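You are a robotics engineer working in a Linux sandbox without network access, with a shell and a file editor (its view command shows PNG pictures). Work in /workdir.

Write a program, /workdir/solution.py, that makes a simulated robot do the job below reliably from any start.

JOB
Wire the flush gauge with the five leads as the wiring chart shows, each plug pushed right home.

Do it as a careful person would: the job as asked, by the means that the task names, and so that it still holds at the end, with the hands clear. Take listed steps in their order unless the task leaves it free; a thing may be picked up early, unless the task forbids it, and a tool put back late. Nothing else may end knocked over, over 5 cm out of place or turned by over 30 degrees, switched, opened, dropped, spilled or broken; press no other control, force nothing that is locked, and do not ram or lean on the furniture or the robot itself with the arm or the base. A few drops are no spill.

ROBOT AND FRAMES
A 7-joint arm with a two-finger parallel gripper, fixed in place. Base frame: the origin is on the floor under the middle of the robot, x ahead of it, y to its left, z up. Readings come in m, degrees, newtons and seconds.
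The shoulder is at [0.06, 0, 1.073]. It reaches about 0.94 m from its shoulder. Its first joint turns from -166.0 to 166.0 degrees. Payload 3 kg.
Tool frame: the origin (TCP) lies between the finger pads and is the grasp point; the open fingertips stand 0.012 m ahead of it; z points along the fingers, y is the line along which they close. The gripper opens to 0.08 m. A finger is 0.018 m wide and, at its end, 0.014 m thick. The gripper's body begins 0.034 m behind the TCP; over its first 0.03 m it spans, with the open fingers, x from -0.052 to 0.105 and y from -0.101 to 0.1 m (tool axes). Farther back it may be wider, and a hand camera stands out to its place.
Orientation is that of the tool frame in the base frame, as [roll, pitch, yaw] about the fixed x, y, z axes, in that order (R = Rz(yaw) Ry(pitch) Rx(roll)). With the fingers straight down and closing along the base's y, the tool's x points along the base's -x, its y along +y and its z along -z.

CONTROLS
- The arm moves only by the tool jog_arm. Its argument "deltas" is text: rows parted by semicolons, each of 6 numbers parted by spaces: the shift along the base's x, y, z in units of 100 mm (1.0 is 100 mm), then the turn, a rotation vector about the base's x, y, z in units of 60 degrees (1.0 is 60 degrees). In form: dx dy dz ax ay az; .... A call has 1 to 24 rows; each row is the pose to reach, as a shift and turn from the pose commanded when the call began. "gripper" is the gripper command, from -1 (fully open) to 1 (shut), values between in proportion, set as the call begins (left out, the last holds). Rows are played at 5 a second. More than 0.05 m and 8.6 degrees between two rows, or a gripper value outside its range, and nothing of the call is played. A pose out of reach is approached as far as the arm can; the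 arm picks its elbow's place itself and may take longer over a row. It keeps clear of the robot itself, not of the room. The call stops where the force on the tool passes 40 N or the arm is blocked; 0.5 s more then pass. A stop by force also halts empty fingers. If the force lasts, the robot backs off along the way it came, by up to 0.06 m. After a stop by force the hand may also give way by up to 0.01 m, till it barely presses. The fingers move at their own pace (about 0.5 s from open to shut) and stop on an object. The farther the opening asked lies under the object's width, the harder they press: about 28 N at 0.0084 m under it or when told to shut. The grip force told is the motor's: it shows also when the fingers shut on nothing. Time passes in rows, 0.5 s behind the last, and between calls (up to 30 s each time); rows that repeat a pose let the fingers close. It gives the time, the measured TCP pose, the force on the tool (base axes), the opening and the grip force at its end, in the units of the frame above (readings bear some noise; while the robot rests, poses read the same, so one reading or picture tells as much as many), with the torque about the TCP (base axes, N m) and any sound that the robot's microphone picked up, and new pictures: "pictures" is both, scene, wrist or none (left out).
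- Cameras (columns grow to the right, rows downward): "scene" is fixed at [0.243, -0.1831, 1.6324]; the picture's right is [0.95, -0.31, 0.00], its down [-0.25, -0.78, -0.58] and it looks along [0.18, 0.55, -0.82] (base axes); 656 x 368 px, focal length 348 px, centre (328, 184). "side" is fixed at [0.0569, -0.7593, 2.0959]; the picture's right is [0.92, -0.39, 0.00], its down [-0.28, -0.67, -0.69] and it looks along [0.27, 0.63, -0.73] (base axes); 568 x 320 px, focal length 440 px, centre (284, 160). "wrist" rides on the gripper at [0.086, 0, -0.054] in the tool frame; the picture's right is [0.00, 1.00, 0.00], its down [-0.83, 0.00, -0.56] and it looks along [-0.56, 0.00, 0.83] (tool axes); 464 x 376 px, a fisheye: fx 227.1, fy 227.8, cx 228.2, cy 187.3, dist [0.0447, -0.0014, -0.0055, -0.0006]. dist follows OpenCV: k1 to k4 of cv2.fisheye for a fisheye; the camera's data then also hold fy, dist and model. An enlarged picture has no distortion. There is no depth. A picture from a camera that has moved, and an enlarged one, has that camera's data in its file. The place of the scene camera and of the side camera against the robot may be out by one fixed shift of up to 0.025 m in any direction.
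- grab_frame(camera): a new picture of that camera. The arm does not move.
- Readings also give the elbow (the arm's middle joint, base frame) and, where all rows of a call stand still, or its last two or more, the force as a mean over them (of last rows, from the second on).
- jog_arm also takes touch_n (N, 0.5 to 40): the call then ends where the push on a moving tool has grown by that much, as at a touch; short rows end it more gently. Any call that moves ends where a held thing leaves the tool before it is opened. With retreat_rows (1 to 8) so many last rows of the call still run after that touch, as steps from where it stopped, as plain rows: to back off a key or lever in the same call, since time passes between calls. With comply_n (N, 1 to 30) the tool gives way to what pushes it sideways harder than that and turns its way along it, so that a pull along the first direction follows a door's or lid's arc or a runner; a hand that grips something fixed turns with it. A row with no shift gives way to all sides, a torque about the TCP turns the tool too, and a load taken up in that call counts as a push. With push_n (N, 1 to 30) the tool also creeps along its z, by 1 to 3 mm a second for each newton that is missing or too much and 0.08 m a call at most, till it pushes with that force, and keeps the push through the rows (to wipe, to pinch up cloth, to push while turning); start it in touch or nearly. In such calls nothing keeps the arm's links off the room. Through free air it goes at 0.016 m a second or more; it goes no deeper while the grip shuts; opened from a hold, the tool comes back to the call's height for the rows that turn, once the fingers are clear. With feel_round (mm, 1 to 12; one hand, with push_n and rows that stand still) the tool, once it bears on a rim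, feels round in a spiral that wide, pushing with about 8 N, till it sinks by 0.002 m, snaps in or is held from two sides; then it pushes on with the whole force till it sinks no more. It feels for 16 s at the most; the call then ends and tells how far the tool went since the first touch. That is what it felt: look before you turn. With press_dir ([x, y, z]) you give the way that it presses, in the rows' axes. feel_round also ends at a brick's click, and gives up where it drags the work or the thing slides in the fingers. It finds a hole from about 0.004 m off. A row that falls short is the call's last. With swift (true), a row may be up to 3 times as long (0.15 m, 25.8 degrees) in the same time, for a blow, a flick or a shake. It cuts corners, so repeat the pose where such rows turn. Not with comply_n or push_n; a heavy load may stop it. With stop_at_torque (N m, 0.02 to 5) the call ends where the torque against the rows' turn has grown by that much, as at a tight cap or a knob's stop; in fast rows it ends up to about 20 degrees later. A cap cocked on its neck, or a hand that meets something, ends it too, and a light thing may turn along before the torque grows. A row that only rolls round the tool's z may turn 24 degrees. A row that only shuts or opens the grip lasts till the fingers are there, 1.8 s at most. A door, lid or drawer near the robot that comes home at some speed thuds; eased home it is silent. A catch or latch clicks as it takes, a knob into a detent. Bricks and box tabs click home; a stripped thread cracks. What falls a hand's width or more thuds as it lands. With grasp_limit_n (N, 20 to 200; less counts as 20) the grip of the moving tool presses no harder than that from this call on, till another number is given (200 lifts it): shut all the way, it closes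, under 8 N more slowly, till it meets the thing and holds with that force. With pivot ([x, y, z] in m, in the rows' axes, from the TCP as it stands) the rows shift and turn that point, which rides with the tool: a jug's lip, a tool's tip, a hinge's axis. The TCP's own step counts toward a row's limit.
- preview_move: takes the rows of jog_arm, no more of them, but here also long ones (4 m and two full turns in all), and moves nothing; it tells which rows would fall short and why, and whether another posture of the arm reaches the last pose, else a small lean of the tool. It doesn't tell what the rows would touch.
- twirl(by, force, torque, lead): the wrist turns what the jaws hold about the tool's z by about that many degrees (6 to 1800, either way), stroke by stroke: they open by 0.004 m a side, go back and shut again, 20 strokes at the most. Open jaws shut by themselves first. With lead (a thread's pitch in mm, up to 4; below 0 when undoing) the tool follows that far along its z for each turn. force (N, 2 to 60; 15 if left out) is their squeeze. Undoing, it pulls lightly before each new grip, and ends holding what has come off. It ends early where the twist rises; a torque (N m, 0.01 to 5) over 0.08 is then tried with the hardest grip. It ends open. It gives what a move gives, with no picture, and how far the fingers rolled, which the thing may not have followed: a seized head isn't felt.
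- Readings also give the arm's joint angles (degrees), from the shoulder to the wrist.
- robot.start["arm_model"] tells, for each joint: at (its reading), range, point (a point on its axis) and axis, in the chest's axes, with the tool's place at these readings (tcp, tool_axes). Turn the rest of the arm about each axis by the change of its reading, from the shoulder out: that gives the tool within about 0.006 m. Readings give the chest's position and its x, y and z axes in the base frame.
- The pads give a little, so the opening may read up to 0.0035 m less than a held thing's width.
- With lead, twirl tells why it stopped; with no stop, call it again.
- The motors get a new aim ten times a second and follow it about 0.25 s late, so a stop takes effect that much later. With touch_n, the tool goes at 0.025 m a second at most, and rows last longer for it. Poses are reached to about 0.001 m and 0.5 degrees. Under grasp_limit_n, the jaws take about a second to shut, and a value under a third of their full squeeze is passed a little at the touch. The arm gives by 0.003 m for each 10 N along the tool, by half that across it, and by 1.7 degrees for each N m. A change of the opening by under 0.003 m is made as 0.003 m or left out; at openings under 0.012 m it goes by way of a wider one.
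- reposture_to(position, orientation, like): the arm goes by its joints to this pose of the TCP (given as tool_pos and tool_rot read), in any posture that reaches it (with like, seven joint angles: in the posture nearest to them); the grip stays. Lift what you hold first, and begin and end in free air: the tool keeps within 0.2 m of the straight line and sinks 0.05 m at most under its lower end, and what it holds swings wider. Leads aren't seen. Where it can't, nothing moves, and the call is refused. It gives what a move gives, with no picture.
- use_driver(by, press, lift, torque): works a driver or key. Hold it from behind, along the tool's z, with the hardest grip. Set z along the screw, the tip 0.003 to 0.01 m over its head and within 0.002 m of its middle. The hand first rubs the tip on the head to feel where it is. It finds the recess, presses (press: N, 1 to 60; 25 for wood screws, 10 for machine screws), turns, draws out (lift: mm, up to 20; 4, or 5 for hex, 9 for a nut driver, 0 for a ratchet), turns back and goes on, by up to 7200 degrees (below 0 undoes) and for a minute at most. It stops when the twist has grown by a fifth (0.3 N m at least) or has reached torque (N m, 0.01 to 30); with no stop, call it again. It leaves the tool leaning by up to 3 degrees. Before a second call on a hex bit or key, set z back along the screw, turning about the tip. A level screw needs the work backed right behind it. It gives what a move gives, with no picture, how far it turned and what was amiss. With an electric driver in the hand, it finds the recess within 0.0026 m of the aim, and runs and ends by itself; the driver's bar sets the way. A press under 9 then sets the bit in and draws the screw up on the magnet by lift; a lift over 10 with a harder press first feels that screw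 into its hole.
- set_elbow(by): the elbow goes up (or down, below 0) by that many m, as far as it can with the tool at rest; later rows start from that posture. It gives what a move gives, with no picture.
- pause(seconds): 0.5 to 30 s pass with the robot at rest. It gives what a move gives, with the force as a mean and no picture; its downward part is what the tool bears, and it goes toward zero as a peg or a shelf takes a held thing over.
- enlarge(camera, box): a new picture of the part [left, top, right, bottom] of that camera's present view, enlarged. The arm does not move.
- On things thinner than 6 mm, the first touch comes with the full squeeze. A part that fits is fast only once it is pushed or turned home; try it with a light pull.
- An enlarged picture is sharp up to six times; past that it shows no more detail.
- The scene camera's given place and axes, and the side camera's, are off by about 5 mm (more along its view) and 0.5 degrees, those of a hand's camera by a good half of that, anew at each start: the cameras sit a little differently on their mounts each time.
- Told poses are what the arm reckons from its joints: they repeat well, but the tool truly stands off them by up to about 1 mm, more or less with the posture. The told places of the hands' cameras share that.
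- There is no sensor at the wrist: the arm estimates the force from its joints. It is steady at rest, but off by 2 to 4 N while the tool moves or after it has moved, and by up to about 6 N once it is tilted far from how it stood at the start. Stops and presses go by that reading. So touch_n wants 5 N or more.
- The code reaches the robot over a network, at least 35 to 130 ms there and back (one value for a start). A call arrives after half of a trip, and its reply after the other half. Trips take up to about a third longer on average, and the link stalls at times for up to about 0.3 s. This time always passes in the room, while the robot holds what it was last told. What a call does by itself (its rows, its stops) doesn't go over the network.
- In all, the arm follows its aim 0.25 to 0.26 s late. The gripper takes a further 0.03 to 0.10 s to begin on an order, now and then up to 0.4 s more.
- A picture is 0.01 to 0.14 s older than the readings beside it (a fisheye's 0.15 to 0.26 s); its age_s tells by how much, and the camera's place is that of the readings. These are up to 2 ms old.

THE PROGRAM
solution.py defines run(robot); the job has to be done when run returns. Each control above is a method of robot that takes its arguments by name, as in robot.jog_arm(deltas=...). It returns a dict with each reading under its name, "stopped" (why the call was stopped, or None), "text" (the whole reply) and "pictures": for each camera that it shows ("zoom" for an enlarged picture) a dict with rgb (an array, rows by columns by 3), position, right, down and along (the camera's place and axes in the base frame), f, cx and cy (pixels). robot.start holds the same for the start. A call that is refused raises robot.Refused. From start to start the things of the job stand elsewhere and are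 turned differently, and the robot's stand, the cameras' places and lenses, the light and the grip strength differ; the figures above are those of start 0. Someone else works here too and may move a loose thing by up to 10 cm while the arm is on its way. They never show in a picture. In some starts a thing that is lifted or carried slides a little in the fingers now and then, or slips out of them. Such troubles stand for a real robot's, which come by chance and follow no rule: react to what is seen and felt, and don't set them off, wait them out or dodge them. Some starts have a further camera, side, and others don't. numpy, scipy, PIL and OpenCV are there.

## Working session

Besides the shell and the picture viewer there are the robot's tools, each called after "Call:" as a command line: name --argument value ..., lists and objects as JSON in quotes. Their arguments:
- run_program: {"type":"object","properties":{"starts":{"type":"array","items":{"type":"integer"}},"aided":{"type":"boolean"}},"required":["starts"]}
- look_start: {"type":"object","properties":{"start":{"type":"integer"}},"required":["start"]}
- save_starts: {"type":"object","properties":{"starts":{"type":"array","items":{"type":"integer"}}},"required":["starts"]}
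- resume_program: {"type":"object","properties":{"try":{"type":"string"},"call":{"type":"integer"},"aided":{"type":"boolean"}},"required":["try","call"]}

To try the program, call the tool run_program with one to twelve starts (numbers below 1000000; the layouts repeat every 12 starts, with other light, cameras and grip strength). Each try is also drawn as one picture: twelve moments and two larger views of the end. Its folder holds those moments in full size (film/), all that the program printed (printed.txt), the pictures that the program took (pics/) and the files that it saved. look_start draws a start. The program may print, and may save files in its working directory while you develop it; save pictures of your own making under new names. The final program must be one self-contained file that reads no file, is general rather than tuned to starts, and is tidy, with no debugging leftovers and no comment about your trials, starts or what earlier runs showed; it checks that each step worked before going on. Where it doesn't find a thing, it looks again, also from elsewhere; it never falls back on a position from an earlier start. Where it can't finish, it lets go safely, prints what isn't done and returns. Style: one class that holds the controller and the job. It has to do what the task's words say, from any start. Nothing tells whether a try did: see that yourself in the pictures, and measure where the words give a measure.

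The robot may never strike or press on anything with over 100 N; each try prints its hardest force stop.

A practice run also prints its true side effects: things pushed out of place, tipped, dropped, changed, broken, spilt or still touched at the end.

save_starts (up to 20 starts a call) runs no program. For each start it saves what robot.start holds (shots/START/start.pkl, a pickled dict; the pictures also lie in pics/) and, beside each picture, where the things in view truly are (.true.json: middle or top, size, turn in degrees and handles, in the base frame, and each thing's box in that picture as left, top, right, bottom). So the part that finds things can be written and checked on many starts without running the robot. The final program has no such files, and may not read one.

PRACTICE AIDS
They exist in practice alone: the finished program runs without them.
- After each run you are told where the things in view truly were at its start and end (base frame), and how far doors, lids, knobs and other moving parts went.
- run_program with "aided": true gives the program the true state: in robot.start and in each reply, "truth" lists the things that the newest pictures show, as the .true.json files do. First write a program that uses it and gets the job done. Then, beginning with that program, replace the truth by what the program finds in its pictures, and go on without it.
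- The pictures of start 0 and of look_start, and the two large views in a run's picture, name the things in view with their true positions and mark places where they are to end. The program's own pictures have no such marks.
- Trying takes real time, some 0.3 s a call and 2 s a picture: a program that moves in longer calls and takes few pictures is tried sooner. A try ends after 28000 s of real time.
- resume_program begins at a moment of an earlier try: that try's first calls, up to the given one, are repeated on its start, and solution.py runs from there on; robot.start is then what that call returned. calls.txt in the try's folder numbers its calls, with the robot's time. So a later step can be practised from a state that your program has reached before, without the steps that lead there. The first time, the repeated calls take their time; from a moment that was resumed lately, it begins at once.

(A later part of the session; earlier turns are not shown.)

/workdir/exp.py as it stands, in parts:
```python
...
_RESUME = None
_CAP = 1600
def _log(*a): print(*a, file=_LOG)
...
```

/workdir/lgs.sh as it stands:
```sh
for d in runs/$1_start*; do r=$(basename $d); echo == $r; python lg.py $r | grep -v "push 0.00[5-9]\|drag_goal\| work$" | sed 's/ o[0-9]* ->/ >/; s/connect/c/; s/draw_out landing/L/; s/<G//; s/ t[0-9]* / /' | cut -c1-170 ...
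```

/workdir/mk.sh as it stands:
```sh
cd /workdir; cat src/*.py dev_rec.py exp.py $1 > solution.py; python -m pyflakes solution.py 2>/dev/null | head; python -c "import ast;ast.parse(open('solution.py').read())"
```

Call:
run_program --starts '[1,2,6,10]' --aided true

```text
start 1: the program ran to its end; ended at 266 s after 127 calls; force stops 0; side effects: none; picture: runs/038_start1/film.png
truly, at the start (base frame, m): red lead middle [0.32, 0.344, 0.743]; red plug middle [0.355, 0.637, 0.747], turned -5.0 degrees; red plug middle [0.304, 0.05, 0.747], turned 174.0 degrees; yellow lead middle [0.344, 0.413, 0.743]; yellow plug middle [0.304, 0.705, 0.747], turned 7.0 degrees; yellow plug middle [0.387, 0.121, 0.747], turned -172.0 degrees; green lead middle [0.426, 0.363, 0.743]; green plug middle [0.41, 0.659, 0.747], turned 3.0 degrees; green plug middle [0.444, 0.068, 0.747], turned -177.0 degrees; blue lead middle [0.497, 0.193, 0.743]; blue plug middle [0.468, 0.488, 0.747], turned 6.0 degrees; blue plug middle [0.526, -0.101, 0.747], turned -174.0 degrees; black lead middle [0.556, 0.346, 0.743]; black plug middle [0.578, 0.641, 0.746], turned -4.0 degrees; black plug middle [0.534, 0.051, 0.746], turned 176.0 degrees; wiring chart middle [0.895, 0.329, 0.946], turned -90.0 degrees
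truly, at the end (base frame, m): red lead middle [0.32, 0.344, 0.743]; red plug middle [0.355, 0.637, 0.747], turned -5.0 degrees; red plug middle [0.304, 0.05, 0.747], turned 174.0 degrees; yellow lead middle [0.346, 0.413, 0.743]; yellow plug middle [0.305, 0.705, 0.748], turned 7.0 degrees; yellow plug middle [0.388, 0.12, 0.748], turned -174.0 degrees; green lead middle [0.426, 0.363, 0.743]; green plug middle [0.41, 0.659, 0.747], turned 3.0 degrees; green plug middle [0.444, 0.068, 0.747], turned -177.0 degrees; blue lead middle [0.497, 0.194, 0.743]; blue plug middle [0.468, 0.488, 0.747], turned 5.0 degrees; blue plug middle [0.526, -0.101, 0.748], turned -175.0 degrees; black lead middle [0.448, 0.092, 0.758]; black plug middle [0.586, 0.24, 0.784], turned -90.0 degrees; black plug middle [0.586, -0.06, 0.785], turned -90.0 degrees
Stopped: done
Not done: the red lead has 0 of its 2 plugs in.
Not done: the yellow lead has 0 of its 2 plugs in.
Not done: the green lead has 0 of its 2 plugs in.
Not done: the blue lead has 0 of its 2 plugs in.

start 2: the program ran to its end; ended at 526 s after 237 calls; force stops 0; side effects: none; picture: runs/038_start2/film.png
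truly, at the start (base frame, m): red lead middle [0.318, 0.478, 0.743]; red plug middle [0.319, 0.774, 0.747], turned 0.0 degrees; red plug middle [0.317, 0.182, 0.747], turned 180.0 degrees; yellow lead middle [0.358, 0.279, 0.743]; yellow plug middle [0.358, 0.575, 0.747], turned 0.0 degrees; yellow plug middle [0.36, -0.017, 0.747], turned -180.0 degrees; green lead middle [0.467, 0.26, 0.743]; green plug middle [0.425, 0.552, 0.747], turned 8.0 degrees; green plug middle [0.511, -0.033, 0.747], turned -172.0 degrees; blue lead middle [0.558, 0.356, 0.743]; blue plug middle [0.574, 0.651, 0.747], turned -3.0 degrees; blue plug middle [0.543, 0.06, 0.748], turned 177.0 degrees; black lead middle [0.541, 0.183, 0.743]; black plug middle [0.499, 0.476, 0.746], turned 8.0 degrees; black plug middle [0.581, -0.109, 0.746], turned -172.0 degrees
truly, at the end (base frame, m): red lead middle [0.318, 0.478, 0.743]; red plug middle [0.32, 0.774, 0.748], turned 0.0 degrees; red plug middle [0.317, 0.182, 0.748], turned -180.0 degrees; yellow lead middle [0.341, 0.28, 0.743]; yellow plug middle [0.36, 0.575, 0.748], turned 0.0 degrees; yellow plug middle [0.355, -0.012, 0.748], turned -165.0 degrees; green lead middle [0.462, 0.259, 0.743]; green plug middle [0.42, 0.549, 0.748], turned -1.0 degrees; green plug middle [0.51, -0.033, 0.748], turned -172.0 degrees; blue lead middle [0.415, 0.391, 0.747]; blue plug middle [0.422, 0.644, 0.749], turned -47.0 degrees; blue plug middle [0.529, 0.126, 0.748], turned -163.0 degrees; black lead middle [0.464, 0.117, 0.755]; black plug middle [0.586, 0.24, 0.784], turned -90.0 degrees; black plug middle [0.586, -0.06, 0.784], turned -90.0 degrees
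Trying again: the black plug did not go home
Stopped: done
Not done: the red lead has 0 of its 2 plugs in.
Not done: the yellow lead has 0 of its 2 plugs in.
Not done: the green lead has 0 of its 2 plugs in.
Not done: the blue lead has 0 of its 2 plugs in.

start 6: the program ran to its end; ended at 297 s after 151 calls; force stops 0; side effects: none; picture: runs/038_start6/film.png
truly, at the start (base frame, m): red lead middle [0.359, 0.367, 0.743]; red plug middle [0.414, 0.657, 0.747], turned -11.0 degrees; red plug middle [0.305, 0.076, 0.747], turned 169.0 degrees; yellow lead middle [0.356, 0.226, 0.743]; yellow plug middle [0.315, 0.512, 0.747], turned 31.0 degrees; yellow plug middle [0.338, -0.068, 0.747], turned 175.0 degrees; green lead middle [0.408, 0.193, 0.743]; green plug middle [0.425, 0.488, 0.747], turned -3.0 degrees; green plug middle [0.392, -0.102, 0.747], turned 177.0 degrees; blue lead middle [0.573, 0.27, 0.743]; blue plug middle [0.573, 0.566, 0.747], turned 0.0 degrees; blue plug middle [0.573, -0.025, 0.747], turned 180.0 degrees; black lead middle [0.533, 0.163, 0.743]; black plug middle [0.505, 0.455, 0.746], turned 12.0 degrees; black plug middle [0.518, -0.131, 0.746], turned 176.0 degrees
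truly, at the end (base frame, m): red lead middle [0.359, 0.367, 0.743]; red plug middle [0.414, 0.657, 0.747], turned -11.0 degrees; red plug middle [0.305, 0.076, 0.747], turned 169.0 degrees; yellow lead middle [0.356, 0.226, 0.743]; yellow plug middle [0.315, 0.512, 0.747], turned 31.0 degrees; yellow plug middle [0.338, -0.068, 0.747], turned 175.0 degrees; green lead middle [0.403, 0.195, 0.743]; green plug middle [0.426, 0.489, 0.748], turned 0.0 degrees; green plug middle [0.367, -0.099, 0.748], turned 179.0 degrees; blue lead middle [0.573, 0.27, 0.743]; blue plug middle [0.573, 0.566, 0.747], turned 0.0 degrees; blue plug middle [0.573, -0.025, 0.747], turned 180.0 degrees; black lead middle [0.449, -0.014, 0.755]; black plug middle [0.587, 0.14, 0.785], turned -90.0 degrees; black plug middle [0.586, -0.16, 0.784], turned -91.0 degrees
Stopped: done
Not done: the red lead has 0 of its 2 plugs in.
Not done: the yellow lead has 0 of its 2 plugs in.
Not done: the green lead has 0 of its 2 plugs in.
Not done: the blue lead has 0 of its 2 plugs in.

start 10: the program ran to its end; ended at 575 s after 265 calls; force stops 0; side effects: none; picture: runs/038_start10/film.png
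truly, at the start (base frame, m): red lead middle [0.252, 0.394, 0.743]; red plug middle [0.258, 0.69, 0.747], turned -1.0 degrees; red plug middle [0.246, 0.099, 0.747], turned 179.0 degrees; yellow lead middle [0.452, 0.502, 0.748]; yellow plug middle [0.371, 0.781, 0.747], turned -177.0 degrees; yellow plug middle [0.525, 0.225, 0.747], turned -2.0 degrees; green lead middle [0.448, 0.197, 0.743]; green plug middle [0.48, 0.484, 0.747], turned -23.0 degrees; green plug middle [0.439, -0.098, 0.747], turned 175.0 degrees; blue lead middle [0.47, 0.34, 0.743]; blue plug middle [0.524, 0.629, 0.747], turned -6.0 degrees; blue plug middle [0.43, 0.049, 0.747], turned 178.0 degrees; black lead middle [0.532, 0.409, 0.743]; black plug middle [0.537, 0.704, 0.746], turned 1.0 degrees; black plug middle [0.525, 0.113, 0.746], turned 179.0 degrees
truly, at the end (base frame, m): red lead middle [0.252, 0.394, 0.743]; red plug middle [0.258, 0.69, 0.747], turned -1.0 degrees; red plug middle [0.246, 0.099, 0.747], turned 179.0 degrees; yellow lead middle [0.43, 0.499, 0.744]; yellow plug middle [0.346, 0.781, 0.748], turned 15.0 degrees; yellow plug middle [0.49, 0.211, 0.747], turned -170.0 degrees; green lead middle [0.445, 0.196, 0.743]; green plug middle [0.481, 0.485, 0.748], turned -22.0 degrees; green plug middle [0.437, -0.099, 0.748], turned 177.0 degrees; blue lead middle [0.463, 0.336, 0.743]; blue plug middle [0.509, 0.625, 0.748], turned -5.0 degrees; blue plug middle [0.428, 0.047, 0.748], turned -177.0 degrees; black lead middle [0.4, 0.094, 0.754]; black plug middle [0.536, 0.24, 0.785], turned -90.0 degrees; black plug middle [0.537, -0.06, 0.785], turned -90.0 degrees
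Trying again: the fingers do not hold what they should
Stopped: done
Not done: the red lead has 0 of its 2 plugs in.
Not done: the yellow lead has 0 of its 2 plugs in.
Not done: the green lead has 0 of its 2 plugs in.
Not done: the blue lead has 0 of its 2 plugs in.
```

```bash
cd /workdir; for s in 2 10; do echo == $s; grep -v "PLUGGED\|choice $\|side_view\|STATE\|read_chart\|survey" runs/038_start$s/log.txt | sed 's/ cpu[0-9.]* / /; s/ blu(.*plugged/ plugged/; s/; the commanded.*got//; s/stopped in row [0-9]*: //' | cut -c1-190; done; grep -h "sight\|tip_over" runs/038_start[16]/log.txt | cut -c1-170
```

```text
== 2
#29-41 t58 scan bla(-107,138,100) bla(-24,-451,-80) plugged 0
#41 t58 CHOICE drag blue <G(-43,164,12) h90 l0 o19 ->None r0>
#41-41 t58 drag_goal <P(-263.0,184.0,12.0) h90 l0 r0>
#44-52 t81 take None at (-43.7,164.2,12.9) F[0.7, -1.4, -3.1] w0.003
#58-71 t116 scan bla(-105,138,95) bla(-24,-451,-80) plugged 0
#71 t116 CHOICE drag black <G(-96,60,14) h120 l-18 o26 ->None r0>
#71-71 t116 drag_goal <P(-196.0,60.0,14.2) h120 l0 r0>
#74-82 t139 take None at (-95.1,59.4,15.2) F[0.6, -0.2, -1.3] w0.0022
#87-100 t170 scan bla(-170,148,75) bla(-28,-424,-80) plugged 0
#100 t170 CHOICE connect black <G(-173,136,17) h75 l0 o28 ->-0.1 r0>
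#109-111 t190 sight <black(-169.6,147.4,7.4) h76.7 p-2.8 s0.78> from <black(-170.0,148.0,7.2) h74.9 p0.0 s0.90> TRUE bla(-171,146,6) h77 t88
#111-115 t198 take None at (-171.5,141.0,16.6) F[1.3, -0.8, -1.0] w0.0181
#115-124 t261 draw_out landing (-190,-540,7)
   ! #126 (-31.8,-100.4,53.2) h-0 l3 F[-1.4, -3.9, 0.0] w0.0181 the force on the tool changed by as much as was asked  
   ! #127 (-30.0,-100.7,51.2) h-0 l2 F[-4.7, -3.6, -0.7] w0.0181 the force on the tool changed by as much as was asked  
#127-128 t272 push 0.001801
   ! #129 (-30.5,-100.6,48.0) h-0 l8 F[-2.8, -0.9, -5.1] w0.0181 the force on the tool changed by as much as was asked  
#129-130 t275 push 0.0002
   ! #131 (-30.6,-100.4,45.1) h-0 l13 F[-1.3, -2.4, -5.1] w0.0181 the force on the tool changed by as much as was asked  
#131-132 t279 push -0.0001
#126-132 t279 insert False at (-30.6,-100.4,45.1) F[-1.3, -2.4, -5.1] w0.0181
#132-133 t282 pull_out None
#115-133 plug_in TROUBLE the black plug did not go home | at (-58.3,-99.9,47.8) w0.0181
   ! #136 (-188.3,-210.0,19.7) h-0 l13 F[3.0, -0.3, 0.2] w0.0181 the force on the tool changed by as much as was asked  
#133-140 t296 lay None at (-188.5,-209.7,70.4) F[0.9, 0.4, -2.5] w0.0429
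#133-140 t296 put_away None
#140-153 t313 scan bla(-166,-210,-30) plugged 0 MISSED bla(-162,-554,5) h-80 t90
#153 t313 CHOICE connect black <G(-169,-209,16) h-30 l14 o28 ->-0.1 r0>
#162-164 t337 sight <black(-165.4,-210.5,6.8) h-31.3 p-0.6 s0.81> from <black(-166.0,-210.0,7.2) h-30.1 p0.0 s0.91> TRUE bla(-167,-209,5) h-31 t90
#164-168 t347 take None at (-168.0,-208.3,15.3) F[1.5, -0.4, -2.4] w0.0181
#168-176 t404 draw_out landing (-130,-540,7)
   ! #178 (-29.1,-99.6,53.3) h-0 l15 F[-0.5, -0.9, -2.7] w0.0181 the force on the tool changed by as much as was asked  
   ! #179 (-19.9,-101.1,52.9) h-0 l12 F[-1.2, -1.4, -2.0] w0.0181 it sank and bears again, or is held from two sides; the commanded pose is now the measured one snap 
#178-180 t419 insert True at (-19.9,-101.1,52.9) F[-1.2, -1.4, -2.0] w0.0181
#183-196 t444 scan bla(-142,-522,-90) plugged 1
#196 t444 CHOICE connect black <G(-142,-510,17) h-90 l28 o28 ->-0.4 r0>
#208-210 t471 sight <black(-140.8,-521.8,6.7) h-89.2 p-0.3 s0.77> from <black(-142.0,-522.0,7.2) h-90.1 p0.0 s0.92> TRUE bla(-141,-519,5) h-89 t90
#210-214 t480 take None at (-140.8,-510.2,16.8) F[1.9, -2.2, 1.9] w0.0181
   ! #216 (-36.7,-398.7,54.7) h0 l29 F[0.1, -2.6, -1.7] w0.0181 the force on the tool changed by as much as was asked  
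   ! #217 (-37.1,-399.9,53.3) h0 l28 F[-0.7, -1.2, -3.3] w0.0181 the force on the tool changed by as much as was asked  
#217-218 t492 push -0.0003975
   ! #218 (-27.8,-400.7,54.1) h-0 l28 F[-1.3, -2.2, -0.5] w0.0181 it sank and bears again, or is held from two sides; the commanded pose is now the measured one snap 
#216-219 t497 insert True at (-27.8,-400.7,54.1) F[-1.3, -2.2, -0.5] w0.0181
#222-235 t522 scan plugged 2
#1-235 work TROUBLE done | at (-183.3,282.7,290.4) w0.027
== 10
#29-41 t57 scan bla(-30,-229,-90) bla(-21,365,95) plugged 0
#41 t57 CHOICE drag black <G(-30,-164,12) h90 l0 o20 ->None r0>
#41-41 t57 drag_goal <P(-190.0,-144.0,12.0) h90 l0 r0>
#44-53 t80 take None at (-29.7,-164.3,13.7) F[0.4, 1.5, -1.3] w0.0026
#59-72 t113 scan bla(-185,-208,-85) bla(-16,351,80) plugged 0
#72 t113 CHOICE connect black <G(-185,-205,16) h-85 l14 o28 ->-0.1 r0>
#81-83 t140 sight <black(-184.5,-208.7,6.9) h-85.5 p-1.2 s0.75> from <black(-185.0,-208.0,7.2) h-85.0 p0.0 s0.92> TRUE bla(-183,-207,7) h-86 t90
#83-87 t148 take None at (-184.2,-206.0,15.9) F[-1.1, -2.4, 0.2] w0.0183
#87-95 t205 draw_out landing (-180,-540,7)
   ! #97 (-27.4,-99.6,53.9) h0 l15 F[-0.4, 0.2, 0.9] w0.0183 the force on the tool changed by as much as was asked  
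   ! #98 (-22.9,-99.8,52.8) h0 l14 F[-0.4, 0.6, -0.7] w0.0183 the force on the tool changed by as much as was asked  
#98-99 t217 push 0.0045
   ! #100 (-17.5,-99.5,54.9) h0 l10 F[-1.0, 1.1, -1.0] w0.0183 the force on the tool changed by as much as was asked snap 
#100-101 t222 push 0.0052
#97-101 t222 insert True at (-17.5,-99.5,54.9) F[-1.0, 1.1, -1.0] w0.0183
#104-117 t245 scan bla(-182,-549,-85) plugged 1
#117 t245 CHOICE connect black <G(-183,-537,17) h-85 l28 o28 ->-0.4 r0>
#129-131 t274 sight <black|(-183.4,-545.8,9.3) h-85.4 p-0.0 s0.70> from <black(-182.0,-549.0,7.2) h-85.0 p0.0 s0.88> TRUE bla(-183,-545,10) h-78 t90
#131-135 t282 take None at (-184.5,-533.3,17.2) F[0.8, -1.0, 2.0] w0.0123
#135-139 t293 tip_over None at (-175.4,-493.3,106.8) F[-0.5, -2.6, -2.1] w0.0403
#139-152 t315 scan bla(-166,-521,-70) plugged 1
#152 t315 CHOICE replug black <G(-19,-100,54) h0 l15 o28 ->-0.1 r0>
#155-159 t328 take None at (-19.0,-99.8,53.3) F[-2.1, -1.3, 0.0] w0.0183
   ! #159 (-46.7,-99.9,53.2) h-0 l15 F[0.8, 0.0, -1.2] w0.0183  pop 
#159-160 t332 pull_out None
   ! #161 (-53.5,-99.7,129.8) h-0 l15 F[-0.9, 1.2, -2.8] w0.0 the held thing left the tool; the commanded pose is now the measured one thud 
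#160-162 hoist TROUBLE the fingers do not hold what they should | at (-53.5,-99.7,129.8) w0.0
#162-164 t339 put_away None
#164-177 t358 scan bla(-26,-82,15) bla(-164,-516,-65) plugged 0
#177 t358 CHOICE connect black <G(-165,-513,15) h-65 l7 o28 ->-0.1 r0>
#186-188 t380 sight <black(-165.7,-520.0,6.7) h-68.4 p-0.4 s0.79> from <black(-164.0,-516.0,7.2) h-65.0 p0.0 s0.85> TRUE bla(-166,-519,7) h-68 t90
#188-194 t390 take None at (-166.7,-517.4,16.9) F[1.0, -1.4, 1.7] w0.0183
#194-202 t447 draw_out landing (-180,-540,7)
   ! #204 (-26.6,-99.6,54.8) h-0 l8 F[-2.0, -0.9, 0.2] w0.0183 the force on the tool changed by as much as was asked  
   ! #205 (-18.8,-99.9,54.8) h-0 l7 F[-14.4, -2.1, 3.3] w0.0183  snap 
#205-207 t461 push 0.0078
#204-207 t461 insert True at (-18.9,-99.9,54.7) F[-2.5, -1.8, 0.2] w0.0183
#210-223 t485 scan bla(-175,-521,-90) plugged 1
#223 t485 CHOICE connect black <G(-175,-509,17) h-90 l28 o28 ->-0.4 r0>
#235-237 t521 sight <black(-175.1,-519.9,7.5) h-90.1 p-3.1 s0.76> from <black(-175.0,-521.0,7.2) h-90.0 p0.0 s0.94> TRUE bla(-174,-518,8) h-91 t87
#237-241 t530 take None at (-175.4,-513.4,16.7) F[-1.7, -1.3, 1.6] w0.0183
   ! #245 (-23.4,-400.3,53.7) h0 l30 F[-22.5, 3.4, 0.4] w0.0183  snap 
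#245-247 t546 push 0.0069
#244-247 t546 insert True at (-23.5,-400.3,53.6) F[-6.5, 0.8, -0.6] w0.0183
#250-263 t571 scan plugged 2
#1-263 work TROUBLE done | at (-165.7,300.5,290.1) w0.0273
#50-52 t80 cpu2.0 sight <black(-26.5,302.5,6.9) h86.0 p-0.9 s0.78> from <black(-26.0,303.0,7.2) h85.1 p0.0 s0.84> TRUE bla(-28,301,7) h86 t90
#98-100 t216 cpu1.8 sight <black(-197.5,-528.5,6.7) h-79.0 p0.5 s0.76> from <black(-197.0,-528.0,7.2) h-79.9 p0.0 s0.89> TRUE bla(-199,-526,7) h-79 t90
#77-79 t125 cpu1.9 sight <black(-161.6,178.7,6.7) h103.2 p-0.2 s0.78> from <black(-161.0,178.0,7.2) h105.0 p0.0 s0.92> TRUE bla(-162,178,7) h103 t90
#122-124 t247 cpu1.8 sight <black(-106.4,-552.2,6.8) h-83.7 p-0.8 s0.80> from <black(-105.0,-553.0,7.2) h-80.0 p0.0 s0.88> TRUE bla(-107,-549,7) h-84 t90
```

```bash
cd /workdir; sed -i 's/^_CAP = 1600/_CAP = 2400/' dev_rec.py; sh mk.sh; df -h /workdir | tail -1
```

```text
/dev/vda        252G  5.1G   77G   7% /
```

Call:
run_program --starts '[200,201,202,203,204,205,206,207,208,209,210,211]' --aided true

```text
start 200: the program ran to its end; ended at 1109 s after 505 calls; force stops 0; side effects: none; picture: runs/039_start200/film.png
truly, at the start (base frame, m): red lead middle [0.297, 0.484, 0.743]; red plug middle [0.34, 0.773, 0.747], turned -15.0 degrees; red plug middle [0.259, 0.193, 0.747], turned 169.0 degrees; yellow lead middle [0.312, 0.394, 0.744]; yellow plug middle [0.292, 0.687, 0.747], turned 0.0 degrees; yellow plug middle [0.315, 0.102, 0.747], turned -180.0 degrees; green lead middle [0.376, 0.378, 0.743]; green plug middle [0.386, 0.673, 0.747], turned -2.0 degrees; green plug middle [0.367, 0.082, 0.747], turned 178.0 degrees; blue lead middle [0.428, 0.23, 0.743]; blue plug middle [0.412, 0.525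, 0.747], turned 3.0 degrees; blue plug middle [0.445, -0.065, 0.747], turned -177.0 degrees; black lead middle [0.526, 0.263, 0.743]; black plug middle [0.538, 0.558, 0.746], turned -3.0 degrees; black plug middle [0.511, -0.032, 0.746], turned 177.0 degrees
truly, at the end (base frame, m): red lead middle [0.407, 0.546, 0.76]; red plug middle [0.536, 0.66, 0.785], turned 89.0 degrees; red plug middle [0.537, 0.39, 0.785], turned 90.0 degrees; yellow lead middle [0.389, 0.504, 0.755]; yellow plug middle [0.537, 0.55, 0.785], turned -90.0 degrees; yellow plug middle [0.537, 0.44, 0.785], turned -90.0 degrees; green lead middle [0.392, 0.187, 0.756]; green plug middle [0.537, 0.29, 0.785], turned -90.0 degrees; green plug middle [0.537, 0.13, 0.785], turned -90.0 degrees; blue lead middle [0.405, 0.178, 0.755]; blue plug middle [0.537, 0.34, 0.785], turned -90.0 degrees; blue plug middle [0.537, 0.04, 0.785], turned -90.0 degrees; black lead middle [0.401, 0.107, 0.756]; black plug middle [0.536, 0.24, 0.785], turned -90.0 degrees; black plug middle [0.537, -0.06, 0.785], turned -90.0 degrees

start 201: the program ran to its end; ended at 1129 s after 528 calls; force stops 0; side effects: none; picture: runs/039_start201/film.png
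truly, at the start (base frame, m): red lead middle [0.282, 0.198, 0.743]; red plug middle [0.29, 0.494, 0.747], turned -2.0 degrees; red plug middle [0.273, -0.098, 0.747], turned 178.0 degrees; yellow lead middle [0.36, 0.349, 0.743]; yellow plug middle [0.39, 0.643, 0.747], turned -6.0 degrees; yellow plug middle [0.333, 0.054, 0.747], turned 174.0 degrees; green lead middle [0.458, 0.275, 0.743]; green plug middle [0.407, 0.566, 0.747], turned 11.0 degrees; green plug middle [0.523, -0.012, 0.747], turned -166.0 degrees; blue lead middle [0.397, 0.182, 0.743]; blue plug middle [0.394, 0.478, 0.747], turned 0.0 degrees; blue plug middle [0.4, -0.114, 0.747], turned -180.0 degrees; black lead middle [0.494, 0.093, 0.742]; black plug middle [0.488, 0.387, 0.746], turned 1.0 degrees; black plug middle [0.497, -0.201, 0.746], turned -179.0 degrees
truly, at the end (base frame, m): red lead middle [0.396, 0.436, 0.757]; red plug middle [0.537, 0.56, 0.785], turned -90.0 degrees; red plug middle [0.537, 0.29, 0.785], turned -90.0 degrees; yellow lead middle [0.39, 0.397, 0.755]; yellow plug middle [0.537, 0.45, 0.785], turned -90.0 degrees; yellow plug middle [0.537, 0.34, 0.785], turned -90.0 degrees; green lead middle [0.39, 0.116, 0.755]; green plug middle [0.537, 0.19, 0.785], turned -90.0 degrees; green plug middle [0.537, 0.03, 0.785], turned -90.0 degrees; blue lead middle [0.398, 0.091, 0.758]; blue plug middle [0.537, 0.24, 0.785], turned -90.0 degrees; blue plug middle [0.537, -0.06, 0.785], turned -90.0 degrees; black lead middle [0.404, 0.004, 0.755]; black plug middle [0.537, -0.16, 0.785], turned -90.0 degrees; black plug middle [0.536, 0.14, 0.785], turned -90.0 degrees

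start 202: the program ran to its end; ended at 1163 s after 500 calls; force stops 0; side effects: none; picture: runs/039_start202/film.png
truly, at the start (base frame, m): red lead middle [0.252, 0.394, 0.743]; red plug middle [0.259, 0.69, 0.747], turned -1.0 degrees; red plug middle [0.246, 0.098, 0.747], turned 179.0 degrees; yellow lead middle [0.452, 0.502, 0.748]; yellow plug middle [0.371, 0.781, 0.747], turned -177.0 degrees; yellow plug middle [0.525, 0.225, 0.747], turned -2.0 degrees; green lead middle [0.448, 0.197, 0.743]; green plug middle [0.481, 0.484, 0.747], turned -23.0 degrees; green plug middle [0.439, -0.098, 0.747], turned 175.0 degrees; blue lead middle [0.47, 0.34, 0.743]; blue plug middle [0.525, 0.629, 0.747], turned -6.0 degrees; blue plug middle [0.43, 0.049, 0.747], turned 178.0 degrees; black lead middle [0.532, 0.408, 0.743]; black plug middle [0.537, 0.704, 0.746], turned 1.0 degrees; black plug middle [0.525, 0.113, 0.746], turned 179.0 degrees
truly, at the end (base frame, m): red lead middle [0.439, 0.512, 0.762]; red plug middle [0.537, 0.66, 0.785], turned -90.0 degrees; red plug middle [0.537, 0.39, 0.785], turned -90.0 degrees; yellow lead middle [0.385, 0.497, 0.754]; yellow plug middle [0.537, 0.44, 0.785], turned -90.0 degrees; yellow plug middle [0.537, 0.55, 0.785], turned -90.0 degrees; green lead middle [0.386, 0.202, 0.756]; green plug middle [0.537, 0.13, 0.785], turned -90.0 degrees; green plug middle [0.537, 0.29, 0.785], turned -90.0 degrees; blue lead middle [0.399, 0.183, 0.757]; blue plug middle [0.537, 0.34, 0.785], turned -90.0 degrees; blue plug middle [0.537, 0.04, 0.785], turned -90.0 degrees; black lead middle [0.403, 0.102, 0.756]; black plug middle [0.536, -0.06, 0.785], turned -90.0 degrees; black plug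 middle [0.536, 0.24, 0.785], turned -90.0 degrees

start 203: the program ran to its end; ended at 1040 s after 477 calls; force stops 0; side effects: none; picture: runs/039_start203/film.png
truly, at the start (base frame, m): red lead middle [0.419, 0.375, 0.743]; red plug middle [0.467, 0.665, 0.747], turned -6.0 degrees; red plug middle [0.376, 0.084, 0.747], turned 178.0 degrees; yellow lead middle [0.453, 0.46, 0.744]; yellow plug middle [0.43, 0.745, 0.747], turned -7.0 degrees; yellow plug middle [0.423, 0.179, 0.747], turned 159.0 degrees; green lead middle [0.481, 0.328, 0.743]; green plug middle [0.512, 0.622, 0.747], turned -5.0 degrees; green plug middle [0.451, 0.034, 0.747], turned 174.0 degrees; blue lead middle [0.556, 0.262, 0.744]; blue plug middle [0.463, 0.539, 0.751], turned 29.0 degrees; blue plug middle [0.622, -0.025, 0.747], turned -171.0 degrees; black lead middle [0.572, 0.153, 0.743]; black plug middle [0.618, 0.443, 0.746], turned -7.0 degrees; black plug middle [0.53, -0.136, 0.746], turned 171.0 degrees
truly, at the end (base frame, m): red lead middle [0.494, 0.464, 0.763]; red plug middle [0.637, 0.34, 0.785], turned -90.0 degrees; red plug middle [0.637, 0.61, 0.785], turned -90.0 degrees; yellow lead middle [0.491, 0.461, 0.755]; yellow plug middle [0.637, 0.5, 0.785], turned -90.0 degrees; yellow plug middle [0.637, 0.39, 0.785], turned -90.0 degrees; green lead middle [0.492, 0.134, 0.757]; green plug middle [0.637, 0.24, 0.785], turned -90.0 degrees; green plug middle [0.637, 0.08, 0.785], turned -90.0 degrees; blue lead middle [0.5, 0.148, 0.756]; blue plug middle [0.637, 0.29, 0.784], turned -90.0 degrees; blue plug middle [0.637, -0.01, 0.785], turned -90.0 degrees; black lead middle [0.502, 0.044, 0.755]; black plug middle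 [0.637, -0.11, 0.785], turned -90.0 degrees; black plug middle [0.636, 0.19, 0.785], turned -90.0 degrees

start 204: the program ran to its end; ended at 1685 s after 752 calls; force stops 2, the hardest at 40 N; side effects: none; picture: runs/039_start204/film.png
truly, at the start (base frame, m): red lead middle [0.256, 0.347, 0.743]; red plug middle [0.266, 0.643, 0.747], turned -2.0 degrees; red plug middle [0.246, 0.052, 0.747], turned 178.0 degrees; yellow lead middle [0.323, 0.425, 0.743]; yellow plug middle [0.321, 0.721, 0.747], turned 0.0 degrees; yellow plug middle [0.328, 0.13, 0.747], turned -180.0 degrees; green lead middle [0.492, 0.25, 0.743]; green plug middle [0.536, 0.539, 0.747], turned -9.0 degrees; green plug middle [0.451, -0.038, 0.747], turned -179.0 degrees; blue lead middle [0.459, 0.245, 0.743]; blue plug middle [0.448, 0.537, 0.747], turned -3.0 degrees; blue plug middle [0.512, -0.043, 0.747], turned -176.0 degrees; black lead middle [0.489, 0.352, 0.743]; black plug middle [0.53, 0.645, 0.746], turned -7.0 degrees; black plug middle [0.423, 0.065, 0.746], turned 162.0 degrees
truly, at the end (base frame, m): red lead middle [0.404, 0.265, 0.758]; red plug middle [0.537, 0.44, 0.785], turned -90.0 degrees; red plug middle [0.407, -0.01, 0.748], turned 178.0 degrees; yellow lead middle [0.389, 0.562, 0.756]; yellow plug middle [0.537, 0.6, 0.785], turned -90.0 degrees; yellow plug middle [0.537, 0.49, 0.785], turned -90.0 degrees; green lead middle [0.39, 0.271, 0.757]; green plug middle [0.537, 0.18, 0.785], turned -89.0 degrees; green plug middle [0.537, 0.34, 0.785], turned -91.0 degrees; blue lead middle [0.402, 0.253, 0.755]; blue plug middle [0.537, 0.39, 0.785], turned -90.0 degrees; blue plug middle [0.536, 0.09, 0.785], turned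 -90.0 degrees; black lead middle [0.402, 0.157, 0.755]; black plug middle [0.536, 0.29, 0.785], turned -90.0 degrees; black plug middle [0.536, -0.01, 0.785], turned -91.0 degrees; wiring chart middle [0.861, 0.437, 0.946], turned -86.0 degrees
Trying again: the black lead was stopped on its way
Trying again: the red plug cannot be taken as it lies
Stopped: CAP
Not done: the red lead has 1 of its 2 plugs in.

start 205: the program ran to its end; ended at 1045 s after 466 calls; force stops 0; side effects: none; picture: runs/039_start205/film.png
truly, at the start (base frame, m): red lead middle [0.32, 0.344, 0.743]; red plug middle [0.355, 0.637, 0.747], turned -5.0 degrees; red plug middle [0.304, 0.05, 0.747], turned 174.0 degrees; yellow lead middle [0.344, 0.413, 0.743]; yellow plug middle [0.304, 0.705, 0.747], turned 7.0 degrees; yellow plug middle [0.387, 0.121, 0.747], turned -172.0 degrees; green lead middle [0.426, 0.363, 0.743]; green plug middle [0.41, 0.659, 0.747], turned 3.0 degrees; green plug middle [0.444, 0.068, 0.747], turned -177.0 degrees; blue lead middle [0.497, 0.193, 0.743]; blue plug middle [0.468, 0.488, 0.747], turned 6.0 degrees; blue plug middle [0.526, -0.101, 0.747], turned -174.0 degrees; black lead middle [0.556, 0.346, 0.743]; black plug middle [0.578, 0.641, 0.746], turned -4.0 degrees; black plug middle [0.534, 0.051, 0.746], turned 176.0 degrees
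truly, at the end (base frame, m): red lead middle [0.444, 0.516, 0.762]; red plug middle [0.586, 0.39, 0.785], turned -90.0 degrees; red plug middle [0.587, 0.66, 0.785], turned -90.0 degrees; yellow lead middle [0.447, 0.469, 0.756]; yellow plug middle [0.587, 0.55, 0.785], turned -90.0 degrees; yellow plug middle [0.587, 0.44, 0.785], turned -90.0 degrees; green lead middle [0.438, 0.209, 0.757]; green plug middle [0.587, 0.29, 0.785], turned -90.0 degrees; green plug middle [0.587, 0.13, 0.785], turned -90.0 degrees; blue lead middle [0.451, 0.201, 0.756]; blue plug middle [0.587, 0.34, 0.785], turned -90.0 degrees; blue plug middle [0.587, 0.04, 0.785], turned -90.0 degrees; black lead middle [0.451, 0.104, 0.755]; black plug middle [0.586, 0.24, 0.785], turned -90.0 degrees; black plug middle [0.586, -0.06, 0.785], turned -90.0 degrees

start 206: the program ran to its end; ended at 1172 s after 521 calls; force stops 0; side effects: none; picture: runs/039_start206/film.png
truly, at the start (base frame, m): red lead middle [0.318, 0.478, 0.743]; red plug middle [0.319, 0.773, 0.747], turned 0.0 degrees; red plug middle [0.317, 0.182, 0.747], turned 180.0 degrees; yellow lead middle [0.358, 0.279, 0.743]; yellow plug middle [0.358, 0.575, 0.747], turned 0.0 degrees; yellow plug middle [0.36, -0.017, 0.747], turned 180.0 degrees; green lead middle [0.467, 0.259, 0.743]; green plug middle [0.425, 0.552, 0.747], turned 8.0 degrees; green plug middle [0.511, -0.033, 0.747], turned -172.0 degrees; blue lead middle [0.558, 0.356, 0.743]; blue plug middle [0.574, 0.651, 0.747], turned -3.0 degrees; blue plug middle [0.543, 0.06, 0.748], turned 177.0 degrees; black lead middle [0.541, 0.183, 0.743]; black plug middle [0.499, 0.476, 0.746], turned 8.0 degrees; black plug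 middle [0.581, -0.109, 0.746], turned -172.0 degrees
truly, at the end (base frame, m): red lead middle [0.49, 0.509, 0.763]; red plug middle [0.587, 0.66, 0.785], turned -90.0 degrees; red plug middle [0.587, 0.39, 0.785], turned -90.0 degrees; yellow lead middle [0.44, 0.495, 0.754]; yellow plug middle [0.587, 0.55, 0.785], turned -90.0 degrees; yellow plug middle [0.587, 0.44, 0.785], turned -90.0 degrees; green lead middle [0.441, 0.188, 0.755]; green plug middle [0.587, 0.29, 0.785], turned -90.0 degrees; green plug middle [0.587, 0.13, 0.785], turned -90.0 degrees; blue lead middle [0.449, 0.188, 0.758]; blue plug middle [0.587, 0.34, 0.785], turned -90.0 degrees; blue plug middle [0.587, 0.04, 0.785], turned -90.0 degrees; black lead middle [0.449, 0.091, 0.756]; black plug middle [0.586, 0.24, 0.785], turned -90.0 degrees; black plug middle [0.586, -0.06, 0.785], turned -90.0 degrees

start 207: the program ran to its end; ended at 1065 s after 486 calls; force stops 0; side effects: none; picture: runs/039_start207/film.png
truly, at the start (base frame, m): red lead middle [0.361, 0.194, 0.743]; red plug middle [0.358, 0.49, 0.747], turned 1.0 degrees; red plug middle [0.364, -0.101, 0.747], turned -180.0 degrees; yellow lead middle [0.456, 0.277, 0.743]; yellow plug middle [0.424, 0.568, 0.747], turned 6.0 degrees; yellow plug middle [0.491, -0.008, 0.747], turned -156.0 degrees; green lead middle [0.477, 0.121, 0.743]; green plug middle [0.466, 0.414, 0.748], turned -2.0 degrees; green plug middle [0.487, -0.172, 0.747], turned -175.0 degrees; blue lead middle [0.558, 0.206, 0.743]; blue plug middle [0.578, 0.501, 0.747], turned -4.0 degrees; blue plug middle [0.538, -0.09, 0.747], turned 176.0 degrees; black lead middle [0.589, 0.082, 0.743]; black plug middle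 [0.593, 0.377, 0.746], turned -1.0 degrees; black plug middle [0.584, -0.214, 0.746], turned 179.0 degrees
truly, at the end (base frame, m): red lead middle [0.496, 0.437, 0.758]; red plug middle [0.637, 0.56, 0.785], turned -90.0 degrees; red plug middle [0.637, 0.29, 0.785], turned -90.0 degrees; yellow lead middle [0.486, 0.39, 0.757]; yellow plug middle [0.637, 0.45, 0.785], turned 90.0 degrees; yellow plug middle [0.637, 0.34, 0.785], turned 90.0 degrees; green lead middle [0.485, 0.109, 0.757]; green plug middle [0.637, 0.03, 0.785], turned -90.0 degrees; green plug middle [0.637, 0.19, 0.785], turned -90.0 degrees; blue lead middle [0.502, 0.102, 0.756]; blue plug middle [0.637, -0.06, 0.785], turned -90.0 degrees; blue plug middle [0.637, 0.24, 0.785], turned -90.0 degrees; black lead middle [0.503, 0.0, 0.755]; black plug middle [0.636, -0.16, 0.785], turned -90.0 degrees; black plug middle [0.636, 0.14, 0.785], turned -90.0 degrees

start 208: the program ran to its end; ended at 1282 s after 592 calls; force stops 1, the hardest at 40 N; side effects: none; picture: runs/039_start208/film.png
truly, at the start (base frame, m): red lead middle [0.338, 0.403, 0.743]; red plug middle [0.291, 0.695, 0.747], turned 10.0 degrees; red plug middle [0.384, 0.111, 0.747], turned -174.0 degrees; yellow lead middle [0.444, 0.424, 0.743]; yellow plug middle [0.398, 0.716, 0.747], turned 10.0 degrees; yellow plug middle [0.5, 0.133, 0.747], turned -173.0 degrees; green lead middle [0.357, 0.143, 0.743]; green plug middle [0.385, 0.438, 0.747], turned -4.0 degrees; green plug middle [0.337, -0.152, 0.747], turned 175.0 degrees; blue lead middle [0.4, 0.285, 0.743]; blue plug middle [0.403, 0.58, 0.747], turned -1.0 degrees; blue plug middle [0.396, -0.011, 0.747], turned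 179.0 degrees; black lead middle [0.483, 0.354, 0.743]; black plug middle [0.515, 0.645, 0.746], turned -3.0 degrees; black plug middle [0.443, 0.063, 0.746], turned 173.0 degrees
truly, at the end (base frame, m): red lead middle [0.442, 0.458, 0.764]; red plug middle [0.537, 0.61, 0.785], turned -90.0 degrees; red plug middle [0.537, 0.34, 0.785], turned -90.0 degrees; yellow lead middle [0.392, 0.453, 0.763]; yellow plug middle [0.537, 0.5, 0.785], turned -90.0 degrees; yellow plug middle [0.537, 0.39, 0.785], turned -90.0 degrees; green lead middle [0.402, 0.168, 0.756]; green plug middle [0.537, 0.24, 0.785], turned -91.0 degrees; green plug middle [0.537, 0.08, 0.785], turned -90.0 degrees; blue lead middle [0.399, 0.137, 0.757]; blue plug middle [0.537, 0.29, 0.785], turned -90.0 degrees; blue plug middle [0.537, -0.01, 0.785], turned -90.0 degrees; black lead middle [0.403, 0.045, 0.755]; black plug middle [0.536, -0.11, 0.784], turned -90.0 degrees; black plug middle [0.536, 0.19, 0.785], turned -90.0 degrees
Trying again: the green lead is caught

start 209: the program ran to its end; ended at 1323 s after 606 calls; force stops 1, the hardest at 40 N; side effects: none; picture: runs/039_start209/film.png
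truly, at the start (base frame, m): red lead middle [0.349, 0.278, 0.743]; red plug middle [0.337, 0.573, 0.747], turned 2.0 degrees; red plug middle [0.36, -0.018, 0.747], turned -178.0 degrees; yellow lead middle [0.395, 0.495, 0.743]; yellow plug middle [0.397, 0.791, 0.747], turned 0.0 degrees; yellow plug middle [0.395, 0.2, 0.747], turned 180.0 degrees; green lead middle [0.487, 0.194, 0.743]; green plug middle [0.564, 0.469, 0.747], turned -33.0 degrees; green plug middle [0.441, -0.095, 0.747], turned 168.0 degrees; blue lead middle [0.528, 0.294, 0.743]; blue plug middle [0.51, 0.583, 0.747], turned -12.0 degrees; blue plug middle [0.555, 0.0, 0.747], turned -175.0 degrees; black lead middle [0.48, 0.375, 0.743]; black plug middle [0.47, 0.67, 0.746], turned 2.0 degrees; black plug middle [0.49, 0.08, 0.747], turned -178.0 degrees
truly, at the end (base frame, m): red lead middle [0.48, 0.504, 0.759]; red plug middle [0.587, 0.39, 0.785], turned -90.0 degrees; red plug middle [0.587, 0.66, 0.785], turned -90.0 degrees; yellow lead middle [0.435, 0.493, 0.756]; yellow plug middle [0.587, 0.44, 0.785], turned -90.0 degrees; yellow plug middle [0.587, 0.55, 0.785], turned -90.0 degrees; green lead middle [0.437, 0.191, 0.759]; green plug middle [0.587, 0.13, 0.785], turned 89.0 degrees; green plug middle [0.587, 0.29, 0.785], turned -51.0 degrees; blue lead middle [0.453, 0.212, 0.76]; blue plug middle [0.587, 0.34, 0.785], turned 90.0 degrees; blue plug middle [0.587, 0.04, 0.785], turned -90.0 degrees; black lead middle [0.454, 0.105, 0.755]; black plug middle [0.586, 0.24, 0.786], turned -90.0 degrees; black plug middle [0.586, -0.06, 0.785], turned -90.0 degrees

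start 210: the program ran to its end; ended at 1097 s after 494 calls; force stops 0; side effects: none; picture: runs/039_start210/film.png
truly, at the start (base frame, m): red lead middle [0.359, 0.367, 0.743]; red plug middle [0.414, 0.657, 0.747], turned -11.0 degrees; red plug middle [0.305, 0.076, 0.747], turned 169.0 degrees; yellow lead middle [0.356, 0.226, 0.743]; yellow plug middle [0.315, 0.512, 0.747], turned 31.0 degrees; yellow plug middle [0.338, -0.068, 0.747], turned 175.0 degrees; green lead middle [0.408, 0.193, 0.743]; green plug middle [0.425, 0.488, 0.747], turned -3.0 degrees; green plug middle [0.392, -0.102, 0.747], turned 177.0 degrees; blue lead middle [0.573, 0.27, 0.743]; blue plug middle [0.573, 0.566, 0.747], turned 0.0 degrees; blue plug middle [0.573, -0.025, 0.747], turned 180.0 degrees; black lead middle [0.533, 0.163, 0.743]; black plug middle [0.505, 0.455, 0.746], turned 12.0 degrees; black plug middle [0.518, -0.131, 0.746], turned 176.0 degrees
truly, at the end (base frame, m): red lead middle [0.446, 0.438, 0.758]; red plug middle [0.587, 0.56, 0.785], turned -90.0 degrees; red plug middle [0.587, 0.29, 0.785], turned -90.0 degrees; yellow lead middle [0.444, 0.422, 0.755]; yellow plug middle [0.587, 0.45, 0.785], turned -90.0 degrees; yellow plug middle [0.587, 0.34, 0.785], turned -90.0 degrees; green lead middle [0.441, 0.088, 0.757]; green plug middle [0.587, 0.19, 0.785], turned -90.0 degrees; green plug middle [0.587, 0.03, 0.785], turned -90.0 degrees; blue lead middle [0.449, 0.092, 0.756]; blue plug middle [0.587, -0.06, 0.785], turned -90.0 degrees; blue plug middle [0.587, 0.24, 0.785], turned -90.0 degrees; black lead middle [0.449, -0.007, 0.755]; black plug middle [0.586, 0.14, 0.785], turned -90.0 degrees; black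 plug middle [0.586, -0.16, 0.785], turned -90.0 degrees

start 211: the program ran to its end; ended at 1030 s after 467 calls; force stops 0; side effects: none; picture: runs/039_start211/film.png
truly, at the start (base frame, m): red lead middle [0.26, 0.288, 0.743]; red plug middle [0.253, 0.583, 0.747], turned 1.0 degrees; red plug middle [0.267, -0.008, 0.747], turned -179.0 degrees; yellow lead middle [0.399, 0.308, 0.743]; yellow plug middle [0.357, 0.601, 0.747], turned 8.0 degrees; yellow plug middle [0.443, 0.015, 0.747], turned -172.0 degrees; green lead middle [0.341, 0.219, 0.743]; green plug middle [0.385, 0.511, 0.748], turned -9.0 degrees; green plug middle [0.302, -0.075, 0.747], turned 173.0 degrees; blue lead middle [0.46, 0.111, 0.743]; blue plug middle [0.439, 0.406, 0.747], turned 4.0 degrees; blue plug middle [0.483, -0.184, 0.747], turned -176.0 degrees; black lead middle [0.499, 0.209, 0.743]; black plug middle [0.474, 0.504, 0.746], turned 5.0 degrees; black plug middle [0.523, -0.085, 0.746], turned -175.0 degrees
truly, at the end (base frame, m): red lead middle [0.396, 0.44, 0.758]; red plug middle [0.537, 0.56, 0.785], turned -90.0 degrees; red plug middle [0.537, 0.29, 0.785], turned -90.0 degrees; yellow lead middle [0.391, 0.415, 0.756]; yellow plug middle [0.537, 0.45, 0.785], turned -90.0 degrees; yellow plug middle [0.537, 0.34, 0.785], turned -90.0 degrees; green lead middle [0.388, 0.102, 0.757]; green plug middle [0.537, 0.19, 0.785], turned -90.0 degrees; green plug middle [0.537, 0.03, 0.785], turned -90.0 degrees; blue lead middle [0.399, 0.096, 0.756]; blue plug middle [0.537, 0.24, 0.785], turned -90.0 degrees; blue plug middle [0.537, -0.06, 0.785], turned -90.0 degrees; black lead middle [0.401, 0.001, 0.755]; black plug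 middle [0.536, 0.14, 0.785], turned -90.0 degrees; black plug middle [0.536, -0.16, 0.785], turned -90.0 degrees
```

```bash
cd /workdir; grep -n "_CAP =" dev_rec.py exp.py; for s in 204 208 209; do echo == $s; python lg.py 039_start$s | grep -v "push 0.00[5-9]\|drag_goal\| work$" | sed 's/ o[0-9]* ->/ >/; s/connect/c/; s/draw_out landing/L/; s/<G//; s/ t[0-9]* / /' | cut -c1-150 | awk '/^#[0-9]+ (c|L) /{printf "%s | ", $0; n=1; next} {if(n)print ""; n=0; print} END{if(n)print ""}'; done
```

```text
exp.py:4:_CAP = 1600
== 204
#41 drag green (-105,-380,12) h90 l0 >None>
#68 c black (-131,-320,17) h-100 l0 >-0> | 
! #87 (-140,-458,645) h27 l14 F[-0, 1, -2.2] w0 stopped in row 1: the held thing left the tool thud, thud, thud
#83 draw_out TROUBLE the black lead was stopped on its way | at (-140,-458,645) w0.0
#90 scan plugged 0 MISSED bla(71,12,103) h76 t89
#102 drag green (-128,-386,12) h165 l0 >None>
! #107 (-128,-385,12) h165 l0 F[0, 0, -0.2] w0.02 stopped in row 5: the force on the tool passed its limit at 40 N (the readings are from after the st
#117 scan plugged 0 MISSED bla(71,12,103) h76 t89
#130 drag green (-128,-421,12) h150 l0 >None>
#149 scan plugged 0 MISSED bla(71,12,103) h76 t89
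#162 c blue (-107,148,16) h90 l14 >0> | #177 L (-140,-330,7) | 
#193 scan plugged 1 MISSED bla(71,12,102) h76 t90
#206 c blue (-131,-305,16) h-80 l14 >-0> | 
#232 scan plugged 2 MISSED bla(72,14,103) h76 t90
#245 c black (-124,-509,17) h-105 l0 >-0> | 
! #261 (-138,-507,401) h-106 l14 F[1, -1, -1.5] w0.018 TOUCH
#260 L (-140,-400,7) | 
#295 drag black (-151,-131,12) h150 l0 >None>
#323 c black (-211,-169,20) h-75 l28 >-0> | 
! REFUSED reposture_to it found no way there; nothing moved
#364 c yellow (-230,331,16) h90 l14 >0.21> | #379 L (-140,-190,7) | #408 c yellow (-141,-198,16) h-95 l14 >0> | #448 c green (-126,-579,16) h-70 l14 >-0.05> | #463 L (-140,-490,7) | 
#493 drag green (-139,-402,12) h120 l0 >None>
#520 c green (-144,-400,14) h-45 l0 >-0.21> | #555 c red (-287,251,16) h85 l14 >0.05> | #570 L (-150,-400,7) | 
#599 replug red (-20,50,54) h0 l14 >0.05>
! #606 (-47,49,53) h-0 l14 F[0, 0, -0.3] w0.0136 pop
#607 L (-140,-280,7) | 
#636 drag red (-264,-43,12) h120 l0 >None>
! #641 (-263,-42,12) h120 l-0 F[-0, -2, 1.0] w0.0224 stopped in row 5: the force on the tool passed its limit at 40 N (the readings are from after the
#664 drag red (-248,-10,12) h105 l0 >None>
#695 c red (-209,-113,17) h-75 l28 >0.32 r12> | 
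! REFUSED reposture_to it found no way there; nothing moved
#695 aim TROUBLE the red plug cannot be taken as it lies | at (-209,-113,66) w0.0236
#726 replug red (-20,50,54) h0 l14 >0.05>
! #733 (-47,50,53) h0 l14 F[1, -0, -1.4] w0.0136 pop
#734 L (-150,-400,7) | 
#1 work TROUBLE CAP | at (-20,49,103) w0.0226
== 208
#41 c black (-112,-225,16) h-95 l14 >-0> | #56 L (-130,-540,7) | #86 c black (-103,-540,17) h-85 l28 >-0> | #126 c yellow (-156,427,16) h100 l14 >0.21> | #141 L (-130,-180,7) | #170 c yellow (-132,-171,17) h-95 l0 >0> | #206 c green (-207,142,17) h100 l0 >-0.05> | 
! #222 (-159,136,269) h101 l14 F[2, 0, -3.6] w0.0141 TOUCH
! #224 (-159,136,274) h101 l14 F[2, 0, -4.6] w0.0141 TOUCH
#221 hoist TROUBLE the green lead is caught | at (-160,136,215) w0.0138
#245 gap 0 2.7
#234 scan plugged 4 SUSPECTS {0.1: np.float64(0.0027334247133398684)} ODD yel(-22,101,46) h-2 t90 MISSED gre(-224,-335,9) h-91 t90
#251 replug yellow (-21,100,52) h0 l9 >0>
! #258 (-51,100,51) h0 l9 F[0, -0, -0.3] w0.0138 pop
#280 drag green (-96,7,12) h45 l0 >None>
! #285 (-95,7,13) h45 l-0 F[-0, -0, 0.0] w0.023 stopped in row 6: the force on the tool passed its limit at 40 N (the readings are from after the stop
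#308 c green (-139,176,16) h65 l14 >-0.05> | #323 L (-130,-500,7) | 
#353 drag green (-133,-369,12) h105 l0 >None>
#381 c green (-174,-355,17) h-70 l0 >-0.21> | #417 c blue (-159,282,16) h70 l14 >0> | #432 L (-170,-450,7) | #461 c blue (-165,-445,15) h-90 l7 >-0> | #498 c red (-262,405,16) h100 l14 >0.32> | #513 L (-220,20,7) | #541 c red (-214,18,16) h270 l14 >0.05> | 
== 209
#41 drag blue (-56,-168,12) h90 l0 >None>
#72 drag blue (-98,196,12) h75 l0 >None>
#102 c black (-138,330,16) h80 l14 >-0> | #117 L (-130,-550,7) | #146 c black (-128,-521,17) h-95 l28 >-0> | 
! #156 (-74,-442,92) h-101 l-4 F[-1, 0, -1.8] w0.0271 the force on the tool passed its limit at 40 N (the readings are from after the stop)
#186 c blue (-79,177,14) h80 l0 >-0 r-12> | #201 L (-190,50,7) | #230 c blue (-190,7,16) h85 l14 >0> | 
#266 drag green (-232,-65,12) h0 l0 >None>
#293 c red (-266,233,16) h90 l14 >0.05> | #308 L (-140,-200,7) | #337 c red (-144,-186,16) h-95 l14 >0.32 r12> | #377 c green (-202,-204,18) h-105 l7 >-0.05> | #392 L (-210,-490,7) | #422 c green (-173,-396,16) h-75 l14 >-0.21> | 
#458 drag yellow (-227,6,12) h105 l0 >None>
#488 c yellow (-215,43,16) h-85 l14 >0.21> | #503 L (-130,-180,7) | 
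#532 drag yellow (-152,-41,14) h120 l-18 >None>
#560 c yellow (-168,-116,17) h-35 l0 >0> | 
#586 gap 0.32 -1.0
```

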